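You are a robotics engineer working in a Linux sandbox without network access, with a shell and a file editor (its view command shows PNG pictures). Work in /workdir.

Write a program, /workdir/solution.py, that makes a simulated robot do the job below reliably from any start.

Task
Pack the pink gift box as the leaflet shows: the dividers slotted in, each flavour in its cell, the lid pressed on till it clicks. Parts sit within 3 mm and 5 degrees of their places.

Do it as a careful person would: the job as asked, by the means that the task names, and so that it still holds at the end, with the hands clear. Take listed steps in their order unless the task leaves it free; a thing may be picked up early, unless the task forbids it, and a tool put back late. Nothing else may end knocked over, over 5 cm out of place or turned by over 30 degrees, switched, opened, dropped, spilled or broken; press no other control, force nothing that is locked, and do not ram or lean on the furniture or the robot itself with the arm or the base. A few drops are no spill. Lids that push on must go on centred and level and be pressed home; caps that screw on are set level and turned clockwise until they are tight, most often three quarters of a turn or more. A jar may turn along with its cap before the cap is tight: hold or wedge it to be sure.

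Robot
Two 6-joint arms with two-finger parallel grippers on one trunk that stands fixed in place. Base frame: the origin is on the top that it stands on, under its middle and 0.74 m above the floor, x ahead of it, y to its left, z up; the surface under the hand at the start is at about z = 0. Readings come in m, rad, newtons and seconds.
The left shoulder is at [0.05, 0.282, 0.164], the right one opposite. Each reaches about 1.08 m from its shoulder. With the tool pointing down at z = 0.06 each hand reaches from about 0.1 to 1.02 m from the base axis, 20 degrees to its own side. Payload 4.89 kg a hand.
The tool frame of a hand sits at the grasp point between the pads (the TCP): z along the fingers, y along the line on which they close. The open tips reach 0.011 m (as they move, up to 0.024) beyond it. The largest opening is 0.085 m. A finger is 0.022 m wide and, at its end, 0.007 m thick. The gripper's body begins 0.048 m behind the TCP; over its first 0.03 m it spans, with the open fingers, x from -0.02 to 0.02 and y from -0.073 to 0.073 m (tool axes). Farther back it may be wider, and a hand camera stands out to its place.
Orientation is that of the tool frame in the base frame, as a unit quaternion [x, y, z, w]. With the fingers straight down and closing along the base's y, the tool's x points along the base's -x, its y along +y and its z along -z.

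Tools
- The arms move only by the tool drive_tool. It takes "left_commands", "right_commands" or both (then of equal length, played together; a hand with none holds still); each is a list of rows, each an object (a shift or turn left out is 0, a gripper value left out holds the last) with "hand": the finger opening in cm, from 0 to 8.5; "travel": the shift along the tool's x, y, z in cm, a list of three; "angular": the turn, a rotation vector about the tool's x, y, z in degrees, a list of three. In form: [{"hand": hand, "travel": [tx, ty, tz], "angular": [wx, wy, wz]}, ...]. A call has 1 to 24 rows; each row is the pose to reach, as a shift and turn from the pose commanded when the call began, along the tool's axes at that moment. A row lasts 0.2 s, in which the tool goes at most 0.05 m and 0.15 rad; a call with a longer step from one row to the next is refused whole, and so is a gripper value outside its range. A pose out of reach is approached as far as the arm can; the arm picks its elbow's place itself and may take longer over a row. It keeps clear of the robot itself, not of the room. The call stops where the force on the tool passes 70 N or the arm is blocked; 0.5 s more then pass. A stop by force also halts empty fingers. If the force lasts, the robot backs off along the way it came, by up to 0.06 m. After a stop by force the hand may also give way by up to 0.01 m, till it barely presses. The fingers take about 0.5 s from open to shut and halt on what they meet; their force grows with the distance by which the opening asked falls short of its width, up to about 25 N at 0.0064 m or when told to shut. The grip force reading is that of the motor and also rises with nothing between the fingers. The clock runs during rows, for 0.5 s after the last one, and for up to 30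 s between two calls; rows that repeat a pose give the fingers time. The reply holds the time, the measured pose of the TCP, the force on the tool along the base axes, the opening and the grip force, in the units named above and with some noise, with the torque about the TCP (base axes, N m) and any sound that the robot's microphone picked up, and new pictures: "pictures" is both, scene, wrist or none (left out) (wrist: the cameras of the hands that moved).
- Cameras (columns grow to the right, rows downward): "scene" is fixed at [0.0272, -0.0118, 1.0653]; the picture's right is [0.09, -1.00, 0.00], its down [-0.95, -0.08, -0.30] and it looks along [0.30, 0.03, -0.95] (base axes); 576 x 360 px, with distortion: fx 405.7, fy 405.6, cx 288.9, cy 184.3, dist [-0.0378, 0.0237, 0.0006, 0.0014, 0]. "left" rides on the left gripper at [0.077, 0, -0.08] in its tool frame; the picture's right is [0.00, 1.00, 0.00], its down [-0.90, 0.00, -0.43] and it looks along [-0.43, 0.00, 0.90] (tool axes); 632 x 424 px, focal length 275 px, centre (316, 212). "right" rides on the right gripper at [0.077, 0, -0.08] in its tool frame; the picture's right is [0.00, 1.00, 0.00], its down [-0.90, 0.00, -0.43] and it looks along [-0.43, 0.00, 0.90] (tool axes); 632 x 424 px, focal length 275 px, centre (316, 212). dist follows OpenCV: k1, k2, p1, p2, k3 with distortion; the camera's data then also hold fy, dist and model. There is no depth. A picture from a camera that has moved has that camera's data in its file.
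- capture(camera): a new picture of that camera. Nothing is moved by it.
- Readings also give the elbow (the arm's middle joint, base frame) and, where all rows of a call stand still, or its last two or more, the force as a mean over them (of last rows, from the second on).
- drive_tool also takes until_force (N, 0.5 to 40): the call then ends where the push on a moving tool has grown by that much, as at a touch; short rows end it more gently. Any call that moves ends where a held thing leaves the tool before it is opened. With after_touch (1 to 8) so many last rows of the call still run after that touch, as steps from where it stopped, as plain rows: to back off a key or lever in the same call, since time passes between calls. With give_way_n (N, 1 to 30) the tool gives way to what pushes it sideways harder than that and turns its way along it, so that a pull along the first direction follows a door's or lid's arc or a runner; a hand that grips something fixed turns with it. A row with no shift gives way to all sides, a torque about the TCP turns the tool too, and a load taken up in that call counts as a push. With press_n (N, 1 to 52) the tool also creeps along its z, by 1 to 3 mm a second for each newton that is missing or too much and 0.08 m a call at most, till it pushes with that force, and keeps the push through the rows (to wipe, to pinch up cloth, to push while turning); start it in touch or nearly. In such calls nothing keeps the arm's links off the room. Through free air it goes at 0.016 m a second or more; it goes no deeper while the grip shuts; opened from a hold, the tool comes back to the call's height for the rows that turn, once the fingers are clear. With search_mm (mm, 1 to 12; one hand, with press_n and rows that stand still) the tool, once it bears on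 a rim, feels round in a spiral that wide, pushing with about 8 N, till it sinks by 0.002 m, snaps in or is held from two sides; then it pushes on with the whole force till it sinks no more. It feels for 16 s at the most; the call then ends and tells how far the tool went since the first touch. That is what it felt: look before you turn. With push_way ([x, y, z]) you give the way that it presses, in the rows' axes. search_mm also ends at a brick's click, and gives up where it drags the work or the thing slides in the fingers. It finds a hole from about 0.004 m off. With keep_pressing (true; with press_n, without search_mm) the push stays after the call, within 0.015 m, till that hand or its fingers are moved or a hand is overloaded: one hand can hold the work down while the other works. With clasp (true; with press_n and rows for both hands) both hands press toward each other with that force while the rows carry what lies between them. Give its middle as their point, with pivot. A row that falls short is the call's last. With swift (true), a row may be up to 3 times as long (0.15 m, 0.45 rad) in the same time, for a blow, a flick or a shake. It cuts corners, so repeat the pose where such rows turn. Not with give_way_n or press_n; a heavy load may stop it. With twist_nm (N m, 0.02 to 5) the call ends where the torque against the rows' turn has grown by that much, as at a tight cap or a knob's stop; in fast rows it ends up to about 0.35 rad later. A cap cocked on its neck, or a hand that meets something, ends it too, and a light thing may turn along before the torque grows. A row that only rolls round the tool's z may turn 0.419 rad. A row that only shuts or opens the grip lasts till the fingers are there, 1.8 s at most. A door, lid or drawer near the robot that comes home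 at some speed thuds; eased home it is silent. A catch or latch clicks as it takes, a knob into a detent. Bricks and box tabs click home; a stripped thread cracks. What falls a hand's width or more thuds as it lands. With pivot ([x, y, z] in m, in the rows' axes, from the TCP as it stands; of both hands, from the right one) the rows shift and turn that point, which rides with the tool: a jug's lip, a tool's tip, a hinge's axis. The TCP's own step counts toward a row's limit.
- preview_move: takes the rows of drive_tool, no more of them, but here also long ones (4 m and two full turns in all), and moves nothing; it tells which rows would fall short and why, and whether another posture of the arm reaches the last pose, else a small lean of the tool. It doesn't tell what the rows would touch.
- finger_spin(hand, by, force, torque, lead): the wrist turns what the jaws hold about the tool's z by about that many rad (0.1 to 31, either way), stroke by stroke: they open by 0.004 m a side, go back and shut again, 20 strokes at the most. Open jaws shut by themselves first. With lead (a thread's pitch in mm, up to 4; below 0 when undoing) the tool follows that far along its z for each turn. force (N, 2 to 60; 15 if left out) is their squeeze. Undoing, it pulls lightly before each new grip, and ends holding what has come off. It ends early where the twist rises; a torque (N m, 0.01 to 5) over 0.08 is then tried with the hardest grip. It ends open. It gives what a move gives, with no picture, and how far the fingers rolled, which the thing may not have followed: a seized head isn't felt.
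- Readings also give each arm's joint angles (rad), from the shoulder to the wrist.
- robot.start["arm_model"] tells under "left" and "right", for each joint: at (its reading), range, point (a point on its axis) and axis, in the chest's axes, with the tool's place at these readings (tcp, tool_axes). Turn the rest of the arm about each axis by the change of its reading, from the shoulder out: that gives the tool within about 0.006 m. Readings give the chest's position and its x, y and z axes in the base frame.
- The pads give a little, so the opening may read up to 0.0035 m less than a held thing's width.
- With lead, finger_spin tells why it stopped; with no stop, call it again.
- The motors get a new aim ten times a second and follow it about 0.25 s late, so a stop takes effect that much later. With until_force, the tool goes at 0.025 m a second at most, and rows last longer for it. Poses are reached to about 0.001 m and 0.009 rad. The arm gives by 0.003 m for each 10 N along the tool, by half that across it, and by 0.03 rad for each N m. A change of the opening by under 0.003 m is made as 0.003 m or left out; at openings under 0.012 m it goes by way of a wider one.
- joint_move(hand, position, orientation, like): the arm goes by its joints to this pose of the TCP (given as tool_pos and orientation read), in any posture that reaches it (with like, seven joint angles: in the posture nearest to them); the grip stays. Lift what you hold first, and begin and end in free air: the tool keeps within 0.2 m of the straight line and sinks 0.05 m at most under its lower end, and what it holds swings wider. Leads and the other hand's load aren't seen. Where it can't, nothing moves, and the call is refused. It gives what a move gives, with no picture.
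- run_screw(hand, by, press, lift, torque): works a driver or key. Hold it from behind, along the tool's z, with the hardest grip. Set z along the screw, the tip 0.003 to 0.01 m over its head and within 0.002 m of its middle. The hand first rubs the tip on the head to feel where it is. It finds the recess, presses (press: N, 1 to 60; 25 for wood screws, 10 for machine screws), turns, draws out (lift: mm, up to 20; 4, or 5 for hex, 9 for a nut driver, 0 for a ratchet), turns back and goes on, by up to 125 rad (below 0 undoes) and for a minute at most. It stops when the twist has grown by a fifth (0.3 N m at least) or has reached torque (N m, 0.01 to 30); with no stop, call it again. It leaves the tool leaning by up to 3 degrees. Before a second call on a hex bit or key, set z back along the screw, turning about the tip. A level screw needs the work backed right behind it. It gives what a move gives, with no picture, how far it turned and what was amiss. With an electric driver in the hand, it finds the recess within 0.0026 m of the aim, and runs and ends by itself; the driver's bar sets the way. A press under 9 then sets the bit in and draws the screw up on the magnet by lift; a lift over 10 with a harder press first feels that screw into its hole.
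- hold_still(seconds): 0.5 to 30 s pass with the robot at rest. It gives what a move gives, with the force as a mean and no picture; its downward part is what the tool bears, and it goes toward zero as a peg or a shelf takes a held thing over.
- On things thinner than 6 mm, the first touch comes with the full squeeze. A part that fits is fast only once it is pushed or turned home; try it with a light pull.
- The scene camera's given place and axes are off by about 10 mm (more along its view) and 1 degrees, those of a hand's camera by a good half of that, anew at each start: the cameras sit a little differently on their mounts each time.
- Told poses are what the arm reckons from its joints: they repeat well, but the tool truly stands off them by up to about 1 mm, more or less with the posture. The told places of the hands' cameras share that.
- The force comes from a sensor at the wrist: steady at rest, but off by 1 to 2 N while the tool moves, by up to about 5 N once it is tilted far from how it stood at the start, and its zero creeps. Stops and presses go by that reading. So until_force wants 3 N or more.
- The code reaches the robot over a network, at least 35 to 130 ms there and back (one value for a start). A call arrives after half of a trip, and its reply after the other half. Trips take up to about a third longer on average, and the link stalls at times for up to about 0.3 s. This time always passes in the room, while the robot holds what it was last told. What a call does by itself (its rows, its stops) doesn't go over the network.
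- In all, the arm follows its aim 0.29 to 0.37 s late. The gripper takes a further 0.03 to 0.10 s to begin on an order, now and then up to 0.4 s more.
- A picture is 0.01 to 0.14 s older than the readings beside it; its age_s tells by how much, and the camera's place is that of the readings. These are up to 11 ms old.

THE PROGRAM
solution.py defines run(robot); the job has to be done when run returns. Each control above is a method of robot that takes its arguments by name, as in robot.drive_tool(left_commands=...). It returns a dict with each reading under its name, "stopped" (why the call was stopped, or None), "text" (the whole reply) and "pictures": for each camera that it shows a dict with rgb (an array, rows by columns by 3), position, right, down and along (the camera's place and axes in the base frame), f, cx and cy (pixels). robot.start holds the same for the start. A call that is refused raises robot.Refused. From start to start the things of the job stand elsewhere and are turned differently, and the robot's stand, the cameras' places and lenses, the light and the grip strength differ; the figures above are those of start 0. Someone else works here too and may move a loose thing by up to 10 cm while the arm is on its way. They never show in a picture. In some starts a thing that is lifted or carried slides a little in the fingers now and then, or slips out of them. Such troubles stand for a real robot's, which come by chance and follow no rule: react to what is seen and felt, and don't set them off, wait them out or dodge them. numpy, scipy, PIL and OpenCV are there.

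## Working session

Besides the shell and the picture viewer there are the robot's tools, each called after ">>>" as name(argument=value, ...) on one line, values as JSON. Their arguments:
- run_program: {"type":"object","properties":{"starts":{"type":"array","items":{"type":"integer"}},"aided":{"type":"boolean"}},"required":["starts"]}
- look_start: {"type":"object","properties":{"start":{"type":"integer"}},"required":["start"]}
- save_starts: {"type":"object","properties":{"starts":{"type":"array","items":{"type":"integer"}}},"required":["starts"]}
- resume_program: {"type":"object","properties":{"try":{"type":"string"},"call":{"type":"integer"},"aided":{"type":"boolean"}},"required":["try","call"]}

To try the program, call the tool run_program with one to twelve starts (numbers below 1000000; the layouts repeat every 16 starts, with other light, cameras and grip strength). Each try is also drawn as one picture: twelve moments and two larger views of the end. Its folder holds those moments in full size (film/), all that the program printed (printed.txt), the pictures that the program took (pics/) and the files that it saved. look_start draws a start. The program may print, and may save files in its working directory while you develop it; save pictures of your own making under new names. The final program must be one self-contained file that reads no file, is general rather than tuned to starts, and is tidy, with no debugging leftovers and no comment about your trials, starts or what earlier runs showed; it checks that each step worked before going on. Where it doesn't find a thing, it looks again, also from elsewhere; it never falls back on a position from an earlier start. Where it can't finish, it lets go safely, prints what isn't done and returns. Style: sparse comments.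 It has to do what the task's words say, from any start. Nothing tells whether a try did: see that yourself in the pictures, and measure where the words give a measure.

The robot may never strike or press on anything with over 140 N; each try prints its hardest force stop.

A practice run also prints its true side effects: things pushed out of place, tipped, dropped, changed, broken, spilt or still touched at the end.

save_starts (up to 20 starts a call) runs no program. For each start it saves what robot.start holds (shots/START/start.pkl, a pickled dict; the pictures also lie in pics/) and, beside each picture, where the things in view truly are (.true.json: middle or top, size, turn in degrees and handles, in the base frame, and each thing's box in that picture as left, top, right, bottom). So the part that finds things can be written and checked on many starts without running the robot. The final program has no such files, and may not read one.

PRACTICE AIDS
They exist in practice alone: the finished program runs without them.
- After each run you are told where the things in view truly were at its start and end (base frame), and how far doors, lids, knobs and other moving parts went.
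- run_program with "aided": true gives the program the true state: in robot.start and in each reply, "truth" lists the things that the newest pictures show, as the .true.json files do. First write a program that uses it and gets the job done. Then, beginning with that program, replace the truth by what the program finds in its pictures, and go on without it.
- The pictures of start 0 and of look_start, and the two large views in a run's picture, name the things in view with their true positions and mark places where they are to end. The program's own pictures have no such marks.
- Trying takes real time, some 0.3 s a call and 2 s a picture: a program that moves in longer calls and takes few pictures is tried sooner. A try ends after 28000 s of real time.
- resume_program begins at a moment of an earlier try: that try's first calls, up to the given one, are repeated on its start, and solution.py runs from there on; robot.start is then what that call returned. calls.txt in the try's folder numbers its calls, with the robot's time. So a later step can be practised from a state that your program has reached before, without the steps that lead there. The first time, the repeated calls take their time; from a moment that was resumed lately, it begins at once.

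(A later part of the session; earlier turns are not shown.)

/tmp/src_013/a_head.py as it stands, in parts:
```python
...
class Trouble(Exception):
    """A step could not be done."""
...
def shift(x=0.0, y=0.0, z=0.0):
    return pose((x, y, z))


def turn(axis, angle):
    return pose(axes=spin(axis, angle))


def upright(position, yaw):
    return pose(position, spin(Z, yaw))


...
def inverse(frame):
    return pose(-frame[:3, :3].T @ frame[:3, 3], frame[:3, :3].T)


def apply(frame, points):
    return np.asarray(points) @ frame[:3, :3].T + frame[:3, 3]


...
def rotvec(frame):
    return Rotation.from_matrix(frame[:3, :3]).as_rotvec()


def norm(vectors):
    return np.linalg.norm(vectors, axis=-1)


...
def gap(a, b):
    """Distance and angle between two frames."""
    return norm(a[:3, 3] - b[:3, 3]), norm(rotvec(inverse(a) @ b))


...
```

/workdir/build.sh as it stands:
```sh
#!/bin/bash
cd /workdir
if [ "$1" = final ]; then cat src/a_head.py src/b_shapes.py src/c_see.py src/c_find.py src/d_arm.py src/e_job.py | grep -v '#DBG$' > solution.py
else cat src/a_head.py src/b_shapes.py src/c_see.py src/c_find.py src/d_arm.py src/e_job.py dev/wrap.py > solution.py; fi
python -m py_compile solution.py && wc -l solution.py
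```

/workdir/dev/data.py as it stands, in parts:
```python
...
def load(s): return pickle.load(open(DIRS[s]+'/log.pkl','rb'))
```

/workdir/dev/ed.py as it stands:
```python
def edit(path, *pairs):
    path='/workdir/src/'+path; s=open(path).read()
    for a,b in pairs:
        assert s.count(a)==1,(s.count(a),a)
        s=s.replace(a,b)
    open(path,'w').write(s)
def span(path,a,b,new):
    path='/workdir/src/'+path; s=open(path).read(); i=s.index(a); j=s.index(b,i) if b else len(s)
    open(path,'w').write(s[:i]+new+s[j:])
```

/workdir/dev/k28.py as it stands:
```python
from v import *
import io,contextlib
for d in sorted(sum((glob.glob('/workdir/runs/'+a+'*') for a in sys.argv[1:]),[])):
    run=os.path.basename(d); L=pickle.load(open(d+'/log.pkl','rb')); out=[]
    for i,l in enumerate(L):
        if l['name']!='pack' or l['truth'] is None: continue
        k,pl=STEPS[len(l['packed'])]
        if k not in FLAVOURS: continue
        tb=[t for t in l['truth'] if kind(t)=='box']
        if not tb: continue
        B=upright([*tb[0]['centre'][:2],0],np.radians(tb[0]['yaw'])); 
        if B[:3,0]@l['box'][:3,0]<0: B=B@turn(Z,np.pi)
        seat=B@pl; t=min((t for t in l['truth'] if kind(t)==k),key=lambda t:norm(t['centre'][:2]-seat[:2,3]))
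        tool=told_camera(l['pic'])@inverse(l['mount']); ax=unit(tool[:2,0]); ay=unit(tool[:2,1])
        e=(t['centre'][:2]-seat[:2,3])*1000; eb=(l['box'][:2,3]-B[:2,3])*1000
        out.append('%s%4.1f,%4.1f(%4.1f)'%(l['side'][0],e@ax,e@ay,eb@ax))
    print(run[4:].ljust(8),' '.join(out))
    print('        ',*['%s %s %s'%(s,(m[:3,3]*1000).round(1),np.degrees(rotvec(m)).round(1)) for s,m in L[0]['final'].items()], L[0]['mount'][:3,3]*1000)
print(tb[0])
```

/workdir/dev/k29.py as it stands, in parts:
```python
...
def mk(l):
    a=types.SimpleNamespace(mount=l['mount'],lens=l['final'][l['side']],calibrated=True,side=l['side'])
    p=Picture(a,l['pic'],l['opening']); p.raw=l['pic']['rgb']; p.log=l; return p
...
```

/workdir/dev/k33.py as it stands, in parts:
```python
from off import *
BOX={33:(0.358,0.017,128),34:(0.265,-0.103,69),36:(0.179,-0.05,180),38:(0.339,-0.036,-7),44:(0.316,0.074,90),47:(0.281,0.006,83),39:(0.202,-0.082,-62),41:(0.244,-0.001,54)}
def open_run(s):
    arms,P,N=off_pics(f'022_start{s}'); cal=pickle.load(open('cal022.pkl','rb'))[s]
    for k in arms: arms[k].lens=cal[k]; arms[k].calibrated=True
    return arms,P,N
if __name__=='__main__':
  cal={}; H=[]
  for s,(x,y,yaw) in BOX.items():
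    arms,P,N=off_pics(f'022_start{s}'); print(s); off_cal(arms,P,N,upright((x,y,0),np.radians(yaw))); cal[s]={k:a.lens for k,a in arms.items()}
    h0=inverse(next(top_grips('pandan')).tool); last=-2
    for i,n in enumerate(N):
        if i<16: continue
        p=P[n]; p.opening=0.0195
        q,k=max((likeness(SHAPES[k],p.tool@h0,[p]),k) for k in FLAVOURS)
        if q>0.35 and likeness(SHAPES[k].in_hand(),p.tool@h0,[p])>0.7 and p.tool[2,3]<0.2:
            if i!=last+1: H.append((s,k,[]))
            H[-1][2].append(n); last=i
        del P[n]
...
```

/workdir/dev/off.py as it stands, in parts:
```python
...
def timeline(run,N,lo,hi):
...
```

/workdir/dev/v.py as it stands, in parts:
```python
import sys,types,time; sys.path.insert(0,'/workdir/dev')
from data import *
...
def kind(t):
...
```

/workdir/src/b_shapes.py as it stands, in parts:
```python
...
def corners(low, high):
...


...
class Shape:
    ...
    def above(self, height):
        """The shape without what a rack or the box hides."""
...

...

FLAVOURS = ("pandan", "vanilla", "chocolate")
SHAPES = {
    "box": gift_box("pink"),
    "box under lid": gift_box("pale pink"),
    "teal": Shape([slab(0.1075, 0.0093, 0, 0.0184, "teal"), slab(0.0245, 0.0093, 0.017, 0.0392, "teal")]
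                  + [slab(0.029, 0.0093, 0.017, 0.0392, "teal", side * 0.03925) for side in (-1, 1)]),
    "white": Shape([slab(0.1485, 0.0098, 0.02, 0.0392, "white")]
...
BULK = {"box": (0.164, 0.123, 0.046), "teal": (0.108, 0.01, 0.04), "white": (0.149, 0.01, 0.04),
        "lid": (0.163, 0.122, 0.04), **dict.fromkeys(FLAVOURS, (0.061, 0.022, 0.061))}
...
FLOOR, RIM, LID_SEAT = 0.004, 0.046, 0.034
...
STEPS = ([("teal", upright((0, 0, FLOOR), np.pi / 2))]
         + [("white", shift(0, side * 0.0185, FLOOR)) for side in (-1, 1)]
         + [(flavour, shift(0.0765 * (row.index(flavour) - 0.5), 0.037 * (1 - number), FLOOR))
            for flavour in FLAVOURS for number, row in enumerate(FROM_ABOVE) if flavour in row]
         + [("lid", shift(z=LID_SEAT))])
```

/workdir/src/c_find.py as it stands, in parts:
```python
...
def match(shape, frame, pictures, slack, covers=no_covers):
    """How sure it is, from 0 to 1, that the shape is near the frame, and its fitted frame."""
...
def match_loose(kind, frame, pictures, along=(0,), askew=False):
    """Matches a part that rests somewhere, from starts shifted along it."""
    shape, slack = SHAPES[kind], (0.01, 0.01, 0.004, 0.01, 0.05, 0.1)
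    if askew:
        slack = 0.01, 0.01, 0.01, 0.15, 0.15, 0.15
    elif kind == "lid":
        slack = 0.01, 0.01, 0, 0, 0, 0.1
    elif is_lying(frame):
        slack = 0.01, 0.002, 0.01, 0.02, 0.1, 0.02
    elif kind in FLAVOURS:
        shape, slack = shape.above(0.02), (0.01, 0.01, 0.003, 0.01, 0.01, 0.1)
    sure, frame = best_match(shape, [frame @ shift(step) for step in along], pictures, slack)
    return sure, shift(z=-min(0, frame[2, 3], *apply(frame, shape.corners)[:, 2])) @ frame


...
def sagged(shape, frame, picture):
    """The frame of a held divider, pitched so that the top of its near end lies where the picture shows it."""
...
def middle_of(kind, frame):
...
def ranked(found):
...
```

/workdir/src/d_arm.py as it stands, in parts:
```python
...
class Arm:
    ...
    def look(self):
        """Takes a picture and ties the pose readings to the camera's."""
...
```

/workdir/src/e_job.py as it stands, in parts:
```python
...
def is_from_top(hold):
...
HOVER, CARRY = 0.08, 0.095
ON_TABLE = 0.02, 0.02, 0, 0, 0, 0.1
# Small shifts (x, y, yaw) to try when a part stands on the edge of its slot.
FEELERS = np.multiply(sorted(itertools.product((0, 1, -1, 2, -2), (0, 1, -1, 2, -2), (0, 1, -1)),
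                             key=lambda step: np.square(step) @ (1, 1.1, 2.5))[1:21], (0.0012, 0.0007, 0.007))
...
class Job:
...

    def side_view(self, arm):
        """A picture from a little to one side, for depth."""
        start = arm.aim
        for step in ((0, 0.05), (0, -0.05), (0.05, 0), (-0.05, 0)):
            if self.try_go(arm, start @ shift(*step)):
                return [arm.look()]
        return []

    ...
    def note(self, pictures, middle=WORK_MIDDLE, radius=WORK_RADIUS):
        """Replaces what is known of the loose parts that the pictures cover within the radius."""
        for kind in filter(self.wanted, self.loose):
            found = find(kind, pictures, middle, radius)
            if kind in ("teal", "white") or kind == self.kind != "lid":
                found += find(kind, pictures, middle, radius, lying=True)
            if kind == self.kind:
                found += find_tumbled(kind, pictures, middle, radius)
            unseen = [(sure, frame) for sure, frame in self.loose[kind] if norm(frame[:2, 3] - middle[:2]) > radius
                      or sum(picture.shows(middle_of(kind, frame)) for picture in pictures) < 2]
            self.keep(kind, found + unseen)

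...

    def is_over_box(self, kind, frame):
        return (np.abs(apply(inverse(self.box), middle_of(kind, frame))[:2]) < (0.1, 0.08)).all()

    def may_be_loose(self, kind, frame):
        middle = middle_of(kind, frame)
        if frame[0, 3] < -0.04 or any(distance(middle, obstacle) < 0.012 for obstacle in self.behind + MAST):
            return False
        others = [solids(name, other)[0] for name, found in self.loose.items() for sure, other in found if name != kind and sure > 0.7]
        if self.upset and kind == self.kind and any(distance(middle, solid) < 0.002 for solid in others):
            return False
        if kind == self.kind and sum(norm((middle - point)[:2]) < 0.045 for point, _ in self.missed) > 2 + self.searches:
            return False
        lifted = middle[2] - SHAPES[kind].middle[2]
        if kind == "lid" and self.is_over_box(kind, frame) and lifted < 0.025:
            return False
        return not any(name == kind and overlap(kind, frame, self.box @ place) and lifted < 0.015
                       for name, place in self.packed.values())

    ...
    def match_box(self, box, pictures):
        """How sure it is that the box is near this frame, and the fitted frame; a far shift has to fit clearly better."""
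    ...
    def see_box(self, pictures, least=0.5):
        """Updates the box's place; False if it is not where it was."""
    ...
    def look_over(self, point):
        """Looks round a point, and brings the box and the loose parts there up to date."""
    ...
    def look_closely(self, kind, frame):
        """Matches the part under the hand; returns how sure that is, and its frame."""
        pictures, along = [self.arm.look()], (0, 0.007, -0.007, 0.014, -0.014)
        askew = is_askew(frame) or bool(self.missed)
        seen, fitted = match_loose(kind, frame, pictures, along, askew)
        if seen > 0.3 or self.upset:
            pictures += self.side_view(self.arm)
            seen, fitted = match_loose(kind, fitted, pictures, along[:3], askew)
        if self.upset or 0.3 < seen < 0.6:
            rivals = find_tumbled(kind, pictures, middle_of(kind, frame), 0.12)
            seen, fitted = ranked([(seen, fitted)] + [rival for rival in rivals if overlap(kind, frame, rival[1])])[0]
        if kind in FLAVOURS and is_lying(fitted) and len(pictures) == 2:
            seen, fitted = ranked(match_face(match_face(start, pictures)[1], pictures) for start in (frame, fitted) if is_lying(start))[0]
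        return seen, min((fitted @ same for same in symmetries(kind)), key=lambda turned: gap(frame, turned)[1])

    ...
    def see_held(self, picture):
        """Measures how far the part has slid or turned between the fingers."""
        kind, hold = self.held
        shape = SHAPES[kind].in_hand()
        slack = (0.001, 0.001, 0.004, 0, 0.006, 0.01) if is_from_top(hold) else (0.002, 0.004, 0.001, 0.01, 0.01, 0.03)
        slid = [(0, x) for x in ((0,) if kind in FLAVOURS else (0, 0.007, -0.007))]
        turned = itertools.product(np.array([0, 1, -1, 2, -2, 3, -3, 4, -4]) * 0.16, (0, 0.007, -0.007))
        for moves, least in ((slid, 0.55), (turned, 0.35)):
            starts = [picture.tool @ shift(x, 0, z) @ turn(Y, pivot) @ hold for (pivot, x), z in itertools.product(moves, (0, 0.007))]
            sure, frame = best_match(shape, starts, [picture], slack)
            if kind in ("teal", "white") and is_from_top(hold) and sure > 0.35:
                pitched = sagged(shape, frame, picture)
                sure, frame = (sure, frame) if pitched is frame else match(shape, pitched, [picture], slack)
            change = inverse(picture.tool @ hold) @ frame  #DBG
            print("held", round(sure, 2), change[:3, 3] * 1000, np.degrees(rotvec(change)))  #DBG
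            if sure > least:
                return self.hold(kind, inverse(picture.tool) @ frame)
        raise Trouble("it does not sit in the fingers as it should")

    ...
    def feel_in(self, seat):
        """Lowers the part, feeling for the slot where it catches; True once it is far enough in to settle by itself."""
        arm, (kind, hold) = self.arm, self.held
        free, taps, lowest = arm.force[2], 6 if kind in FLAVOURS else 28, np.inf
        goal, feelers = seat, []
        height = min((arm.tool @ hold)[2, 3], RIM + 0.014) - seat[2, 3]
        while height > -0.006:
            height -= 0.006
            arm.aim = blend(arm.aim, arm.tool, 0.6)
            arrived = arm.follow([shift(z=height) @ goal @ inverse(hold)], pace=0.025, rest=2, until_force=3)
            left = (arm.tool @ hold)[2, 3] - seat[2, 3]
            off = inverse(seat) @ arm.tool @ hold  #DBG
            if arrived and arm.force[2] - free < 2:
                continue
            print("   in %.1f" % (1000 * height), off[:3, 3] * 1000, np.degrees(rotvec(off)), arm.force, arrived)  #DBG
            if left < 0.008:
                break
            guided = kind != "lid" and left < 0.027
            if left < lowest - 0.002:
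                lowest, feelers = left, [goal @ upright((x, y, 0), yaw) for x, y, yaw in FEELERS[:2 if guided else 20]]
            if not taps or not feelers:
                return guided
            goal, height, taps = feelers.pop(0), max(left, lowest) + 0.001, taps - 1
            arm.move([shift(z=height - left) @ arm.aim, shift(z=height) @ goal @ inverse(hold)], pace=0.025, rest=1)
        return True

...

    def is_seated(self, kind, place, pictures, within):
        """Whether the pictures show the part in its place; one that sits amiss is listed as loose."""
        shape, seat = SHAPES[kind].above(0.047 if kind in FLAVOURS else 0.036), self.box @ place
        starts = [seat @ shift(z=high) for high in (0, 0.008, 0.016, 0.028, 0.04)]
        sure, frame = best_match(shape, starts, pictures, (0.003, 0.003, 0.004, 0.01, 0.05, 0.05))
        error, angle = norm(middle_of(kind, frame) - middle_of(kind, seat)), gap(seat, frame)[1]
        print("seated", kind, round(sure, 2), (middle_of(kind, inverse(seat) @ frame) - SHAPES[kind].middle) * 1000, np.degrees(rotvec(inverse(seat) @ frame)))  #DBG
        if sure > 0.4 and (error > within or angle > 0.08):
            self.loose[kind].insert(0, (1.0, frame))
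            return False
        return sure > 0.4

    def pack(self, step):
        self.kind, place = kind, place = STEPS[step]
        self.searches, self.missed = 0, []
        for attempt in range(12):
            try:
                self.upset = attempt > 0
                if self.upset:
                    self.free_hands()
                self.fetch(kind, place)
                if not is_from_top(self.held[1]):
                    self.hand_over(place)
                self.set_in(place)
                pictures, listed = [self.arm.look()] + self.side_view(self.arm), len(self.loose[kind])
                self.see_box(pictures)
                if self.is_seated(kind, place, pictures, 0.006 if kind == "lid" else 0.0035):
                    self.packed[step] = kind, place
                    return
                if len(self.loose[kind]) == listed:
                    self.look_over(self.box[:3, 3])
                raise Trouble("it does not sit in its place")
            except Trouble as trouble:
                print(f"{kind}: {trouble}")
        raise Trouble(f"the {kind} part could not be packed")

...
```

```bash
cd /workdir/dev && cat > /tmp/e.py <<'EOF'
import sys; sys.path.insert(0,'/workdir/dev')
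from ed import *
edit('c_find.py',('''    return sure, shift(z=-min(0, frame[2, 3], *apply(frame, shape.corners)[:, 2])) @ frame
''','''    return sure, resting(shape, frame, 0.0)


def resting(shape, frame, ground):
    """The frame, lifted as far as the shape would reach into the ground."""
    return shift(z=max(0, ground - min(frame[2, 3], *apply(frame, shape.corners)[:, 2]))) @ frame


def match_seated(kind, seat, pictures):
    """Matches a part that was set in: down in its seat, or caught on the way there."""
    shape, hidden = SHAPES[kind], 0.047 if kind in FLAVOURS else 0.036
    sure, frame = match(shape.above(hidden), seat, pictures, (0.003, 0.003, 0.0005, 0.01, 0.005, 0.05))
    found, centre = [(sure + 0.06, frame)], shift(*shape.middle)
    for high, pitch in itertools.product((0.004, 0.008, 0.016, 0.028, 0.04), (0, 0.25, -0.25, 0.5, -0.5) if kind in FLAVOURS else (0,)):
        start = seat @ shift(z=high) @ centre @ turn(Y, pitch) @ inverse(centre)
        sure, frame = match(shape.above(hidden - high), start, pictures, (0.003, 0.003, 0.004, 0.02, 0.1, 0.05))
        heights = apply(inverse(seat) @ frame, shape.corners)[:, 2]
        if heights.mean() - shape.middle[2] > 0.0035 and heights.min() > shape.corners[:, 2].min() - 0.002:
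            found.append((sure, frame))
    match_seated.last = found  #DBG
    return ranked(found)[0]
'''))
edit('e_job.py',('''    def side_view(self, arm):
        """A picture from a little to one side, for depth."""
        start = arm.aim
        for step in ((0, 0.05), (0, -0.05), (0.05, 0), (-0.05, 0)):
''','''    def side_view(self, arm, steps=SIDEWAYS + LENGTHWAYS):
        """A picture from a little to one side, for depth."""
        start = arm.aim
        for step in steps:
'''),('''ON_TABLE = 0.02, 0.02, 0, 0, 0, 0.1
''','''ON_TABLE = 0.02, 0.02, 0, 0, 0, 0.1
SIDEWAYS, LENGTHWAYS = ((0, 0.05), (0, -0.05)), ((0.05, 0), (-0.05, 0))
'''),('''    def is_over_box(self, kind, frame):
        return (np.abs(apply(inverse(self.box), middle_of(kind, frame))[:2]) < (0.1, 0.08)).all()
''','''    def is_over_box(self, kind, frame, margin=0.018):
        return (np.abs(apply(inverse(self.box), middle_of(kind, frame))) < np.divide(BULK["box"], 2) + margin)[:2].all()
'''),('''        if kind == self.kind and sum(norm((middle - point)[:2]) < 0.045 for point, _ in self.missed) > 2 + self.searches:
            return False
''','''        misses = sum(norm((middle - point)[:2]) < 0.045 for point, _ in self.missed)
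        if kind == self.kind and misses > 2 + self.searches and not self.is_over_box(kind, frame):
            return False
'''),('''        return seen, min((fitted @ same for same''','''        if self.is_over_box(kind, fitted, -0.01):
            fitted = resting(SHAPES[kind], fitted, FLOOR)
        return seen, min((fitted @ same for same'''),
('''guided = kind != "lid" and left < 0.027''','''guided = kind in DIVIDERS and left < 0.027'''),
('''            if kind in ("teal", "white") or kind == self.kind != "lid":''','''            if kind in DIVIDERS or kind == self.kind != "lid":'''),
('''            if kind in ("teal", "white") and is_from_top(hold)''','''            if kind in DIVIDERS and is_from_top(hold)'''),
('''                pictures, listed = [self.arm.look()] + self.side_view(self.arm), len(self.loose[kind])
                self.see_box(pictures)
                if self.is_seated(kind, place, pictures, 0.006 if kind == "lid" else 0.0035):
                    self.packed[step] = kind, place
                    return
                if len(self.loose[kind]) == listed:
                    self.look_over(self.box[:3, 3])
                raise Trouble("it does not sit in its place")
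''','''                self.check_seat(kind, place)
                self.packed[step] = kind, place
                return
'''))
span('e_job.py','    def is_seated(self','    def pack(self','''    def check_seat(self, kind, place):
        """Looks whether the part is in its place; one that sits amiss is listed as loose."""
        pictures = [self.arm.look()]
        for steps in (SIDEWAYS + LENGTHWAYS, LENGTHWAYS + SIDEWAYS):
            pictures += self.side_view(self.arm, steps)
            self.see_box(pictures)
            seat = self.box @ place
            sure, frame = match_seated(kind, seat, pictures)
            error, angle = norm(middle_of(kind, frame) - middle_of(kind, seat)), gap(seat, frame)[1]
            print("seated", kind, round(sure, 2), (middle_of(kind, inverse(seat) @ frame) - SHAPES[kind].middle) * 1000, np.degrees(rotvec(inverse(seat) @ frame)))  #DBG
            if sure > 0.45 and error < (0.006 if kind == "lid" else 0.003) and angle < 0.08:
                return
        if sure > 0.45:
            self.loose[kind].insert(0, (1.0, frame))
        else:
            self.look_over(self.box[:3, 3])
        raise Trouble("it does not sit in its place")

''')
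edit('b_shapes.py',('''FLAVOURS = ("pandan", "vanilla", "chocolate")''','''DIVIDERS, FLAVOURS = ("teal", "white"), ("pandan", "vanilla", "chocolate")'''))
EOF
python /tmp/e.py && cat > k39.py <<'EOF'
from v import *
import k29
R=collections.defaultdict(list)
for d in sorted(sum((glob.glob('/workdir/runs/'+a+'*') for a in sys.argv[1:]),[])):
    run=os.path.basename(d); L=pickle.load(open(d+'/log.pkl','rb'))
    for i,l in enumerate(L):
        if l['name'] not in('pack','check_seat') or l['truth'] is None or L[i+1]['name']!='side_view': continue
        k,pl=STEPS[len(l['packed'])]; Q=[k29.mk(l),k29.mk(L[i+1])]
        j=Job.__new__(Job); j.kind=k; j.held=None; j.packed=l['packed']; j.box=l['box']
        s,b=j.match_box(j.box,Q); B=b if s>0.5 else j.box
        seat=B@pl; s,f=match_seated(k,seat,Q); F=match_seated.last
        e=(middle_of(k,inverse(seat)@f)-SHAPES[k].middle)*1000
        tb=[t for t in l['truth'] if kind(t)=='box']; tt=[t for t in l['truth'] if kind(t)==k]
        te=np.zeros(3)*np.nan
        if tb and tt:
            TB=upright([*tb[0]['centre'][:2],0],np.radians(tb[0]['yaw']))
            if TB[:3,0]@B[:3,0]<0: TB=TB@turn(Z,np.pi)
            t=min(tt,key=lambda t:norm(t['centre'][:2]-seat[:2,3])); te=apply(inverse(TB@pl),t['centre'])*1000-(0,0,31 if k in FLAVOURS else 32 if k=='lid' else 20)
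        alt=max([a for a,_ in F[1:]],default=0)
        R['c' if k in FLAVOURS else k].append([*(e-te),s,alt-F[0][0]])
        if norm(e)>2.5 or norm(te)>2.8 or s<0.65 or alt>F[0][0]-0.08: print(run,i,k,'%.2f alt %.2f'%(F[0][0],alt),e.round(1),'true',te.round(1),'%.1f deg'%np.degrees(gap(seat,f)[1]),flush=True)
    del L
for k in R: A=np.array(R[k]); print(k,len(A),'mean',np.nanmean(A,0),'sd',np.nanstd(A,0),'min',np.nanmin(A,0),'max',np.nanmax(A,0))
EOF
time python k39.py 015 016 021
```

```text
015_start3 74 lid 1.04 alt 0.12 [ 3.4 -0.1 -0.1] true [0. 0. 0.] 0.4 deg
015_start8 72 chocolate 0.95 alt 0.45 [-3.2 -0.7 -0.3] true [-3.  -0.7  0. ] 0.2 deg
016_start4 65 vanilla 0.90 alt 0.63 [-3.2  0.5 -0.1] true [-3.3  1.   0. ] 0.4 deg
016_start4 91 lid 1.00 alt 0.67 [-3.7  0.1 -0.1] true [0. 0. 0.] 0.3 deg
016_start7 64 chocolate 0.93 alt 0.49 [-2.7 -0.3 -0. ] true [-3.5  0.3  0. ] 0.4 deg
016_start9 73 chocolate 0.96 alt 0.52 [ 4.   0.  -0.2] true [ 3.3 -0.1  0. ] 0.2 deg
021_start12 61 pandan 1.03 alt 0.59 [-2.4 -0.8 -0.1] true [-2.1 -0.7  0. ] 0.0 deg
teal 16 mean [-0.01  0.15  0.    1.04 -0.43] sd [0.48 0.43 0.09 0.02 0.06] min [-0.96 -0.68 -0.23  1.   -0.54] max [ 0.61  0.89  0.11  1.06 -0.28]
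white 32 mean [-0.07 -0.25 -0.05  1.05 -0.39] sd [0.65 0.44 0.21 0.01 0.15] min [-1.43 -0.96 -0.68  0.99 -0.78] max [ 1.29  0.7   0.35  1.06 -0.2 ]
c 91 mean [ 0.09 -0.09  0.06  0.97 -0.37] sd [0.6  0.5  0.15 0.03 0.09] min [-1.31 -1.21 -0.38  0.89 -0.53] max [ 1.37  1.19  0.5   1.04 -0.17]
lid 13 mean [ 0.12 -0.01 -0.06  1.03 -0.76] sd [1.43 0.2  0.08 0.02 0.13] min [-3.68 -0.38 -0.16  1.   -0.92] max [ 3.4   0.37  0.16  1.05 -0.33]
real	1m15.999s
user	1m14.556s
sys	0m1.144s
```

```bash
cd /workdir/dev && cat > k40.py <<'EOF'
from k32 import *
for a,b,steps in ((255,258,(3,)),(297,300,(4,)),(469,472,(5,)),(513,516,(6,)),(555,558,(7,)),(563,566,(7,)),(585,588,(7,)),(628,631,(3,4,5,6,7)),(636,639,(7,)),(657,660,(7,))):
    for n in (a,b): P[n].opening=0.028
    j.packed={i:STEPS[i] for i in range(min(steps))}
    with contextlib.redirect_stdout(io.StringIO()): j.see_box([P[a],P[b]])
    for s in steps:
        k,pl=STEPS[s]; seat=j.box@pl; q,f=match_seated(k,seat,[P[a],P[b]]); F=match_seated.last
        print(a,k,'%.2f alt %.2f'%(F[0][0],max([x for x,_ in F[1:]],default=0)),((middle_of(k,inverse(seat)@f)-SHAPES[k].middle)*1000).round(1),np.degrees(rotvec(inverse(seat)@f)).round())
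from k33 import open_run,BOX
arms,P,N=open_run(39); print([n for n in N if 130<n<400])
EOF
python k40.py; python - <<'EOF'
import sys; sys.path.insert(0,'/workdir/dev')
import os; os.chdir('/workdir/dev')
from k33 import *
arms,P,N=open_run(39); timeline('022_start39',N,130,400)
EOF
cat /workdir/runs/022_start39/printed.txt | head -20
```

```text
left 0.9920649498806958 [338.61 -35.72] [-0.44 -6.71 -4.47] [-0.95 -0.23 -0.12]
right 0.986151105931416 [340.06 -35.96] [ 1.13 -1.18  9.16] [ 0.27 -0.27 -0.25]
255 pandan 0.96 alt 0.60 [-2.5  0.2 -0.1] [ 0. -0.  1.]
297 pandan 0.95 alt 0.50 [-1.4  0.1 -0.2] [-0. -0. -0.]
469 vanilla 0.98 alt 0.51 [-0.7 -0.3 -0.2] [-0. -0. -0.]
513 vanilla 0.75 alt 0.58 [-3.8  0.7 -0.1] [ 0. -0.  0.]
555 chocolate 0.65 alt 0.83 [ 0.4 -0.8 15.9] [-0. 42.  0.]
563 chocolate 0.53 alt 0.73 [-1.6 -0.8 13.3] [  0. -35.  -0.]
585 chocolate 0.61 alt 0.76 [ 1.5 -0.7 16.2] [ -0. -39.   0.]
628 pandan 0.90 alt 0.51 [-2.9 -0.2 -0.2] [0. 0. 1.]
628 pandan 0.83 alt 0.28 [-2.  -0.  -0.1] [ 0. -0. -0.]
628 vanilla 0.98 alt 0.36 [-1.7 -0.1 -0.1] [ 0. -0. -0.]
628 vanilla 0.85 alt 0.30 [-3.7  0.6 -0. ] [ 0. -0.  1.]
628 chocolate 0.90 alt 0.35 [-1.  -1.5 -0. ] [ 0. -0.  0.]
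636 chocolate 0.79 alt 0.45 [-0.6 -1.8  0.1] [ 0. -0.  0.]
657 chocolate 0.87 alt 0.35 [-0.5 -2.  -0. ] [ 0. -0.  0.]
[135, 138, 181, 184, 189, 193, 203, 205, 221, 224, 229, 232, 242, 245, 314, 317, 320, 324, 327, 354, 357, 362, 365, 375, 377, 395, 398]
[135/113] 2.9 [138/115] 2.9 1.8 1.8 1.3 1.8 1.7 1.8 1.6 1.7 2.4 2.2 1.3 2.4 1.8 1.6 1.5 1.8 1.4 1.7 1.3 1.8 1.3 1.5 1.3 1.5 1.5 1.7 1.7 1.8 1.9 1.3 1.5 1.8 1.1 1.4 1.4 1.3 [181/153] 1.3 [184/156] 2.2 1.3 [189/161] 1.3 [193/164] 6.4 4.4 1.6 1.4 1.3 1.2 [203/173] 2.9 [205/175] 2.4 2.4 2.4 2.4 2.3 2.4 2.4 2.3 2.4 1.3 1.4 1.3 1.4 [221/189] 1.4 [224/192] 2.2 5.0 [229/197] 1.3 [232/200] 1.7 4.4 1.3 1.4 1.4 5.0 [242/209] 2.9 [245/211] 3.0 2.0 1.7 1.4 1.8 2.4 1.2 2.0 1.5 1.7 1.3 1.6 1.6 1.7 1.6 1.6 1.5 1.8 1.6 2.0 1.4 1.6 1.4 1.6 1.6 2.2 1.5 2.4 2.0 1.6 1.5 1.5 1.6 1.6 2.1 1.6 1.3 1.6 1.6 2.0 1.6 2.0 1.9 1.8 1.4 1.5 1.3 1.5 1.7 1.9 1.5 1.8 1.4 1.7 1.7 2.0 1.5 1.8 1.3 1.4 1.2 1.8 [314/275] 2.7 [317/278] 2.7 [320/281] 4.4 [324/285] 2.9 [327/287] 2.4 2.4 2.0 1.4 2.3 1.3 1.5 1.9 1.6 1.2 1.8 1.3 1.6 1.4 1.6 1.6 1.7 2.0 1.8 1.4 1.5 1.5 1.4 1.3 1.4 [354/313] 1.4 [357/316] 2.0 1.3 [362/321] 1.4 [365/324] 5.6 4.3 1.4 1.4 1.4 1.1 [375/333] 2.9 [377/335] 2.5 2.3 2.1 1.8 1.5 1.5 2.4 2.3 2.4 2.4 2.3 2.4 1.9 1.4 1.4 1.3 [395/352] 1.3 [398/355] 1.9 5.1 1.3
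white: it does not sit in its place
white: it does not sit in its place
vanilla: it slipped out of the fingers
lid: the fingers did not get it
```

```bash
cd /workdir/dev && cat > k41.py <<'EOF'
from k33 import *
arms,P,N=open_run(39); x,y,yaw=BOX[39]
j=Job.__new__(Job); j.kind='white'; j.held=None; j.packed={}; j.box=upright((x,y,0),np.radians(yaw)); j.box=j.box if j.box[:3,0]@-Y>0 else j.box@turn(Z,np.pi)
for a,b in ((181,184),(189,193),(221,224),(354,357),(362,365),(395,398)):
    for n in (a,b): P[n].opening=0.023
    j.see_box([P[a],P[b]])
    for s in (1,2):
        k,pl=STEPS[s]; seat=j.box@pl; q,f=match_seated(k,seat,[P[a],P[b]]); F=match_seated.last
        print(a,k,s,'%.2f alt %.2f'%(F[0][0],max([x for x,_ in F[1:]],default=0)),((middle_of(k,inverse(seat)@f)-SHAPES[k].middle)*1000).round(1),np.degrees(rotvec(inverse(seat)@f)).round())
EOF
python k41.py
```

```text
box 0.99 [-1.37  1.18] 0.11
181 white 1 0.58 alt 0.99 [ 0.4  0.  22.4] [-0.  3. -0.]
181 white 2 0.06 alt 0.01 [-0.  -0.9 -0. ] [ 0. -0.  0.]
box 0.95 [ 0.09 -0.28] -0.08
189 white 1 0.59 alt 0.98 [-0.1 -0.  22.4] [-1.  3.  0.]
189 white 2 0.06 alt 0.00 [ 0.  -0.8 -0. ] [ 0. -0. -0.]
box 1.0 [0.03 0.43] -0.06
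221 white 1 1.05 alt 0.88 [ 0.3 -0.1 -0. ] [ 0.  0. -0.]
221 white 2 0.06 alt 0.01 [ 0.1 -0.2 -0. ] [0. 0. 0.]
box 0.98 [ 2.46 -0.19] 1.28
354 white 1 1.06 alt 0.38 [ 0.1 -0.3 -0.2] [ 0. -0. -0.]
354 white 2 0.59 alt 0.98 [ 0.7 -0.6 22.5] [-1.  3. -0.]
box 0.99 [-0.04 -0.  ] -0.0
362 white 1 1.06 alt 0.37 [ 0.3 -0.3 -0.3] [ 0. -0.  0.]
362 white 2 0.62 alt 0.98 [ 1.  -0.8 22. ] [-1.  3.  0.]
box 1.0 [-0.95  0.87] 0.1
395 white 1 1.06 alt 0.19 [ 0.4 -0.2 -0.1] [ 0. -0. -0.]
395 white 2 1.06 alt 0.71 [0.6 0.1 0.1] [ 0. -0. -0.]
```

```bash
cd /workdir && ./build.sh && python -m pyflakes solution.py 2>/dev/null | head
```

```text
1695 solution.py
```

>>> run_program(starts=[38,33,39,36], aided=true)

```text
start 38: the program ran to its end; ended at 704 s after 447 calls; force stops 0; side effects: none; picture: runs/023_start38/film.png
truly, at the start (base frame, m): pink gift box middle [0.339, -0.036, 0.023], turned -7.0 degrees; short teal divider middle [0.121, -0.053, 0.02], turned -112.0 degrees; long white divider middle [0.378, -0.165, 0.02], turned 164.0 degrees; long white divider middle [0.13, -0.187, 0.02], turned 39.0 degrees; pandan filled cracker middle [0.26, 0.22, 0.039], turned -73.0 degrees; vanilla filled cracker middle [0.316, 0.237, 0.039], turned -73.0 degrees; chocolate filled cracker middle [0.205, 0.203, 0.039], turned -73.0 degrees; pandan filled cracker middle [0.288, 0.128, 0.039], turned -73.0 degrees; vanilla filled cracker middle [0.344, 0.145, 0.039], turned -73.0 degrees; chocolate filled cracker middle [0.233, 0.112, 0.039], turned -73.0 degrees; clear gift box lid middle [0.499, -0.345, 0.032], turned 100.0 degrees; gift box leaflet middle [0.584, -0.021, 0.133], turned -94.0 degrees; cracker rack middle [0.274, 0.174, 0.012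], turned -73.0 degrees; drink middle [0.395, -0.515, 0.02], turned -90.0 degrees
truly, at the end (base frame, m): pink gift box middle [0.341, -0.036, 0.023], turned -8.0 degrees; short teal divider middle [0.341, -0.036, 0.024], turned -98.0 degrees; long white divider middle [0.343, -0.017, 0.024], turned 172.0 degrees; long white divider middle [0.338, -0.055, 0.024], turned -8.0 degrees; pandan filled cracker middle [0.299, -0.068, 0.035], turned 172.0 degrees; vanilla filled cracker middle [0.374, -0.078, 0.035], turned 172.0 degrees; chocolate filled cracker middle [0.304, -0.03, 0.035], turned 172.0 degrees; pandan filled cracker middle [0.381, -0.042, 0.035], turned 172.0 degrees; vanilla filled cracker middle [0.307, 0.006, 0.035], turned 172.0 degrees; chocolate filled cracker middle [0.383, -0.005, 0.035], turned 172.0 degrees; clear gift box lid middle [0.341, -0.036, 0.066], turned -8.0 degrees; snack box tuck flap middle [0.379, -0.79, 0.248], turned to 0.0 degrees (shut 90.0, open 0.0); snack box left lid wing middle [0.379, -0.665, 0.146], turned to 0.0 degrees (shut 90.0, open 0.0); snack box lid middle [0.379, -0.79, 0.143], turned to 0.0 degrees (shut 90.0, open 0.0); snack box right lid wing middle [0.379, -0.915, 0.146], turned to 0.0 degrees (shut 90.0, open 0.0); snack box left wall top middle [0.305, -0.686, 0.071], turned to 90.0 degrees (shut 90.0, open 0.0)
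truly, parts that move: snack box tuck flap turns from 90 (shut) to 0 (open) degrees: 0 at the start, 0 to 0 on the way, 0 at the end; snack box left lid wing turns from 90 (shut) to 0 (open) degrees: 0 at the start, 0 to 0 on the way, 0 at the end; snack box lid turns from 90 (shut) to 0 (open) degrees: 0 at the start, 0 to 0 on the way, 0 at the end; snack box right lid wing turns from 90 (shut) to 0 (open) degrees: 0 at the start, 0 to 0 on the way, 0 at the end; snack box left outer wall turns from 90 (shut) to 0 (open) degrees: 89.6 at the start, 89.6 to 89.6 on the way, 89.6 at the end; snack box back wall turns from 90 (shut) to 0 (open) degrees: 90 at the start, 90 to 90 on the way, 90 at the end; snack box left wall top turns from 90 (shut) to 0 (open) degrees: 90 at the start, 90 to 90 on the way, 90 at the end
[74/440] [75/443] box 0.8 [ 0.28 -0.61] 0.06
seated lid 1.04 [ 0.43  0.21 -0.07] [-0.06 -0.01 -0.18]
END cpu 32 real 911

start 33: the program ran to its end; ended at 912 s after 656 calls; force stops 0; side effects: none; picture: runs/023_start33/film.png
truly, at the start (base frame, m): pink gift box middle [0.358, 0.017, 0.023], turned 128.0 degrees; short teal divider middle [0.149, -0.32, 0.005], turned -1.0 degrees; long white divider middle [0.161, 0.113, 0.02], turned -131.0 degrees; long white divider middle [0.252, -0.196, 0.028], turned -84.0 degrees; pandan filled cracker middle [0.348, 0.293, 0.039], turned -97.0 degrees; vanilla filled cracker middle [0.405, 0.285, 0.039], turned -97.0 degrees; chocolate filled cracker middle [0.29, 0.3, 0.039], turned -97.0 degrees; pandan filled cracker middle [0.336, 0.197, 0.039], turned -97.0 degrees; vanilla filled cracker middle [0.393, 0.19, 0.039], turned -97.0 degrees; chocolate filled cracker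 middle [0.278, 0.205, 0.039], turned -97.0 degrees; clear gift box lid middle [0.402, -0.205, 0.032], turned -99.0 degrees; gift box leaflet middle [0.617, 0.014, 0.133], turned -89.0 degrees; cracker rack middle [0.342, 0.245, 0.012], turned -97.0 degrees
truly, at the end (base frame, m): pink gift box middle [0.36, 0.016, 0.023], turned 129.0 degrees; short teal divider middle [0.359, 0.016, 0.024], turned -141.0 degrees; long white divider middle [0.374, 0.028, 0.024], turned 129.0 degrees; long white divider middle [0.345, 0.004, 0.024], turned -51.0 degrees; pandan filled cracker middle [0.306, 0.023, 0.035], turned -51.0 degrees; vanilla filled cracker middle [0.364, 0.071, 0.035], turned -51.0 degrees; chocolate filled cracker middle [0.337, 0.045, 0.035], turned -51.0 degrees; pandan filled cracker middle [0.384, -0.014, 0.035], turned -51.0 degrees; vanilla filled cracker middle [0.355, -0.037, 0.035], turned -51.0 degrees; chocolate filled cracker middle [0.413, 0.009, 0.035], turned -52.0 degrees; clear gift box lid middle [0.36, 0.016, 0.066], turned -51.0 degrees; snack box tuck flap middle [0.379, -0.69, 0.248], turned to 0.0 degrees (shut 90.0, open 0.0); snack box lid middle [0.379, -0.69, 0.143], turned to 0.0 degrees (shut 90.0, open 0.0); snack box left lid wing middle [0.379, -0.565, 0.146], turned to 0.0 degrees (shut 90.0, open 0.0); snack box right lid wing middle [0.379, -0.815, 0.146], turned to 0.0 degrees (shut 90.0, open 0.0); snack box left wall top middle [0.305, -0.586, 0.071], turned to 90.0 degrees (shut 90.0, open 0.0)
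truly, parts that move: snack box lid turns from 90 (shut) to 0 (open) degrees: 0 at the start, 0 to 0 on the way, 0 at the end; snack box left lid wing turns from 90 (shut) to 0 (open) degrees: 0 at the start, 0 to 0 on the way, 0 at the end; snack box left wall top turns from 90 (shut) to 0 (open) degrees: 90 at the start, 90 to 90 on the way, 90 at the end; snack box back wall turns from 90 (shut) to 0 (open) degrees: 90 at the start, 90 to 90 on the way, 90 at the end; snack box left outer wall turns from 90 (shut) to 0 (open) degrees: 89.6 at the start, 89.6 to 89.6 on the way, 89.6 at the end; snack box tuck flap turns from 90 (shut) to 0 (open) degrees: 0 at the start, 0 to 0 on the way, 0 at the end; snack box right lid wing turns from 90 (shut) to 0 (open) degrees: 0 at the start, 0 to 0 on the way, 0 at the end
[99/651] [100/654] box 0.8 [ 1.27 -0.9 ] -0.23
seated lid 1.02 [-0.09 -0.37 -0.06] [-0.3  -0.    0.49]
END cpu 104 real 1227

start 39: the program ran to its end; ended at 693 s after 448 calls; force stops 0; side effects: none; picture: runs/023_start39/film.png
truly, at the start (base frame, m): pink gift box middle [0.202, -0.082, 0.023], turned -62.0 degrees; short teal divider middle [0.091, -0.252, 0.02], turned -146.0 degrees; long white divider middle [0.389, -0.147, 0.02], turned -165.0 degrees; long white divider middle [0.334, -0.299, 0.028], turned -92.0 degrees; pandan filled cracker middle [0.286, 0.233, 0.039], turned -64.0 degrees; vanilla filled cracker middle [0.338, 0.259, 0.039], turned -64.0 degrees; chocolate filled cracker middle [0.234, 0.208, 0.039], turned -64.0 degrees; pandan filled cracker middle [0.329, 0.147, 0.039], turned -64.0 degrees; vanilla filled cracker middle [0.381, 0.173, 0.039], turned -64.0 degrees; chocolate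 filled cracker middle [0.277, 0.122, 0.039], turned -64.0 degrees; clear gift box lid middle [0.435, -0.295, 0.032], turned -90.0 degrees; gift box leaflet middle [0.61, -0.058, 0.133], turned -90.0 degrees; divider rack middle [0.294, -0.297, 0.01], turned -92.0 degrees; drink middle [0.395, -0.515, 0.02], turned -90.0 degrees; cracker rack middle [0.307, 0.19, 0.012], turned -64.0 degrees
truly, at the end (base frame, m): pink gift box middle [0.203, -0.082, 0.023], turned -63.0 degrees; short teal divider middle [0.203, -0.082, 0.024], turned -153.0 degrees; long white divider middle [0.186, -0.09, 0.024], turned 117.0 degrees; long white divider middle [0.219, -0.073, 0.024], turned 118.0 degrees; pandan filled cracker middle [0.153, -0.066, 0.035], turned 117.0 degrees; vanilla filled cracker middle [0.217, -0.03, 0.035], turned -62.0 degrees; chocolate filled cracker middle [0.185, -0.047, 0.035], turned 117.0 degrees; pandan filled cracker middle [0.22, -0.116, 0.035], turned 117.0 degrees; vanilla filled cracker middle [0.188, -0.132, 0.035], turned 117.0 degrees; chocolate filled cracker middle [0.252, -0.099, 0.035], turned 117.0 degrees; clear gift box lid middle [0.203, -0.082, 0.066], turned 118.0 degrees; snack box tuck flap middle [0.379, -0.79, 0.248], turned to 0.0 degrees (shut 90.0, open 0.0); snack box left lid wing middle [0.379, -0.665, 0.146], turned to 0.0 degrees (shut 90.0, open 0.0); snack box lid middle [0.379, -0.79, 0.143], turned to 0.0 degrees (shut 90.0, open 0.0); snack box right lid wing middle [0.379, -0.915, 0.146], turned to 0.0 degrees (shut 90.0, open 0.0); snack box left wall top middle [0.305, -0.686, 0.071], turned to 90.0 degrees (shut 90.0, open 0.0)
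truly, parts that move: snack box tuck flap turns from 90 (shut) to 0 (open) degrees: 0 at the start, 0 to 0 on the way, 0 at the end; snack box left lid wing turns from 90 (shut) to 0 (open) degrees: 0 at the start, 0 to 0 on the way, 0 at the end; snack box lid turns from 90 (shut) to 0 (open) degrees: 0 at the start, 0 to 0 on the way, 0 at the end; snack box right lid wing turns from 90 (shut) to 0 (open) degrees: 0 at the start, 0 to 0 on the way, 0 at the end; snack box left outer wall turns from 90 (shut) to 0 (open) degrees: 89.6 at the start, 89.6 to 89.6 on the way, 89.6 at the end; snack box back wall turns from 90 (shut) to 0 (open) degrees: 90 at the start, 90 to 90 on the way, 90 at the end; snack box left wall top turns from 90 (shut) to 0 (open) degrees: 90 at the start, 90 to 90 on the way, 90 at the end
[74/440] [75/443] box 0.89 [ 0.25 -0.39] 0.07
seated lid 1.03 [ 0.28 -0.26 -0.13] [-0.29 -0.    0.17]
END cpu 31 real 898

start 36: the program ran to its end; ended at 724 s after 454 calls; force stops 0; side effects: none; picture: runs/023_start36/film.png
truly, at the start (base frame, m): pink gift box middle [0.179, -0.05, 0.023], turned 180.0 degrees; short teal divider middle [0.449, 0.003, 0.02], turned -42.0 degrees; long white divider middle [0.324, -0.063, 0.02], turned 59.0 degrees; pandan filled cracker middle [0.278, 0.228, 0.039], turned -56.0 degrees; vanilla filled cracker middle [0.326, 0.261, 0.039], turned -56.0 degrees; chocolate filled cracker middle [0.23, 0.196, 0.039], turned -56.0 degrees; pandan filled cracker middle [0.332, 0.149, 0.039], turned -56.0 degrees; vanilla filled cracker middle [0.38, 0.182, 0.039], turned -56.0 degrees; chocolate filled cracker middle [0.284, 0.116, 0.039], turned -56.0 degrees; clear gift box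 lid middle [0.419, -0.321, 0.032], turned 88.0 degrees; gift box leaflet middle [0.608, -0.091, 0.133], turned -90.0 degrees; cracker rack middle [0.305, 0.189, 0.012], turned -56.0 degrees; divider rack middle [0.275, -0.295, 0.01], turned -90.0 degrees; drink middle [0.395, -0.515, 0.02], turned -90.0 degrees
truly, at the end (base frame, m): pink gift box middle [0.178, -0.051, 0.023], turned 180.0 degrees; short teal divider middle [0.178, -0.051, 0.024], turned -90.0 degrees; long white divider middle [0.178, -0.069, 0.024], turned 180.0 degrees; long white divider middle [0.178, -0.032, 0.024], turned 179.0 degrees; pandan filled cracker middle [0.216, -0.051, 0.035], turned 180.0 degrees; vanilla filled cracker middle [0.141, -0.012, 0.035], turned 180.0 degrees; chocolate filled cracker middle [0.14, -0.05, 0.035], turned 180.0 degrees; pandan filled cracker middle [0.138, -0.087, 0.035], turned 180.0 degrees; vanilla filled cracker middle [0.216, -0.088, 0.035], turned 180.0 degrees; chocolate filled cracker middle [0.217, -0.013, 0.035], turned 179.0 degrees; clear gift box lid middle [0.178, -0.051, 0.066], turned 0.0 degrees; snack box tuck flap middle [0.379, -0.79, 0.248], turned to 0.0 degrees (shut 90.0, open 0.0); snack box left lid wing middle [0.379, -0.665, 0.146], turned to 0.0 degrees (shut 90.0, open 0.0); snack box lid middle [0.379, -0.79, 0.143], turned to 0.0 degrees (shut 90.0, open 0.0); snack box right lid wing middle [0.379, -0.915, 0.146], turned to 0.0 degrees (shut 90.0, open 0.0); snack box left wall top middle [0.305, -0.686, 0.071], turned to 90.0 degrees (shut 90.0, open 0.0)
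truly, parts that move: snack box left lid wing turns from 90 (shut) to 0 (open) degrees: 0 at the start, 0 to 0 on the way, 0 at the end; snack box tuck flap turns from 90 (shut) to 0 (open) degrees: 0 at the start, 0 to 0 on the way, 0 at the end; snack box lid turns from 90 (shut) to 0 (open) degrees: 0 at the start, 0 to 0 on the way, 0 at the end; snack box right lid wing turns from 90 (shut) to 0 (open) degrees: 0 at the start, 0 to 0 on the way, 0 at the end; snack box left wall top turns from 90 (shut) to 0 (open) degrees: 90 at the start, 90 to 90 on the way, 90 at the end
[74/447] [75/450] box 0.7 [ 4.21 -0.67] -0.03
seated lid 0.98 [-3.85 -0.22 -0.15] [ 0.   -0.03 -0.05]
END cpu 31 real 952
```

```bash
cd /workdir && python dev/res.py 023; sed -i "s/if l\['name'\]!='pack' or/if l['name'] not in ('pack','check_seat') or/" dev/k28.py; cd dev; python k28.py 023 | grep -v '^  ' | head -8; python k39.py 023
```

```text
023_start33 |teal Lfe <16/92 STOP stopped in row 3 (left hand): the held thing left the tool; the c> <16/92 teal: it slipped out of the fingers> Lfe <21/135 STOP stopped in row 3 (left hand): the held thing left the tool; the c> <21/135 teal: it slipped out of the fingers> Lfe <26/171 missed [0.05 0.31 0.38] [ 0.21 0.61 -7.58]> <26/171 teal: the fingers did not get it> Lfe <28/187 missed [-0.05 0.44 0.07] [ 0.2 -0.17 -6.62]> <28/187 teal: the fingers did not get it> Lfe Lfe taps2 P58 |whit R taps2 |whit R |pand R |pand R |vani R <65/429 STOP stopped in row 7 (right hand): the held thing left the tool; the > <65/429 vanilla: it slipped out of the fingers> Re |vani L |choc L |choc L |lid L snap@30.09 <100/654 END cpu 104 real 1227>
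023_start36 |teal R taps10 |whit Lf |whit Lf taps1 |pand Lf |pand Lf box0.79 |vani Lf |vani Lf |choc Lf |choc Lf |lid Lf snap@23.57 box0.7 <75/450 END cpu 31 real 952>
023_start38 |teal R taps1 |whit Lf |whit Lf taps8 |pand Lf |pand Lf |vani Lf |vani Lf |choc Lf |choc Lf |lid Lf snap@19.16 <75/443 END cpu 32 real 911>
023_start39 |teal Lf |whit Lf taps3 |whit Lf |pand Lf |pand Lf |vani Lf |vani Lf |choc Lf |choc Lf |lid Lf snap@18.51 <75/443 END cpu 31 real 898>
start33  r 0.2, 0.2( 0.6) r-0.4, 1.2( 0.1) l 2.0, 0.7( 0.5) l-0.2, 0.2(-0.9) l 1.3, 0.8(-0.6) l 2.0, 0.2(-0.7)
start36  l-0.7, 0.0(-0.2) l 0.8, 1.0(-0.7) l-1.2, 1.0(-0.5) l 0.2,-0.0(-0.5) l-0.7, 1.0(-0.6) l-0.2, 1.0(-0.7)
start38  l-2.1, 0.6( 0.1) l-1.0, 0.5( 0.7) l 1.4, 0.8( 0.8) l-0.1, 1.0( 0.6) l 1.1, 0.5( 0.1) l-0.6, 1.8( 1.0)
start39  l 0.2,-0.3( 0.5) l-0.8,-1.2(-0.3) l-0.8, 1.4( 0.0) l-0.4, 0.5( 0.5) l 0.9,-1.1( 0.2) l 0.7,-1.5( 0.6)
{'name': 'pink gift box', 'centre': [0.203, -0.081, 0.023], 'size': [0.164, 0.123, 0.046], 'yaw': -63.0, 'tilt': 0, 'foot_top_z': [0.0, 0.046]}
023_start36 74 lid 0.98 alt 0.13 [-3.8 -0.2 -0.2] true [0. 0. 0.] 0.1 deg
teal 4 mean [ 0.53 -0.21  0.06  1.03 -0.4 ] sd [0.37 0.24 0.06 0.02 0.08] min [ 0.11 -0.59 -0.    1.01 -0.48] max [ 0.91  0.05  0.14  1.06 -0.27]
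white 8 mean [ 0.01  0.02 -0.04  1.06 -0.34] sd [0.55 0.5  0.12 0.   0.11] min [-1.06 -0.58 -0.21  1.05 -0.5 ] max [ 0.55  0.73  0.19  1.06 -0.17]
c 24 mean [-0.26  0.1   0.03  0.96 -0.4 ] sd [0.52 0.65 0.18 0.04 0.11] min [-1.47 -0.99 -0.23  0.83 -0.65] max [ 0.75  1.4   0.36  1.03 -0.21]
lid 4 mean [-0.81 -0.16 -0.1   1.02 -0.84] sd [1.76 0.22 0.04 0.02 0.02] min [-3.85 -0.37 -0.15  0.98 -0.85] max [ 0.43  0.21 -0.06  1.04 -0.81]
```

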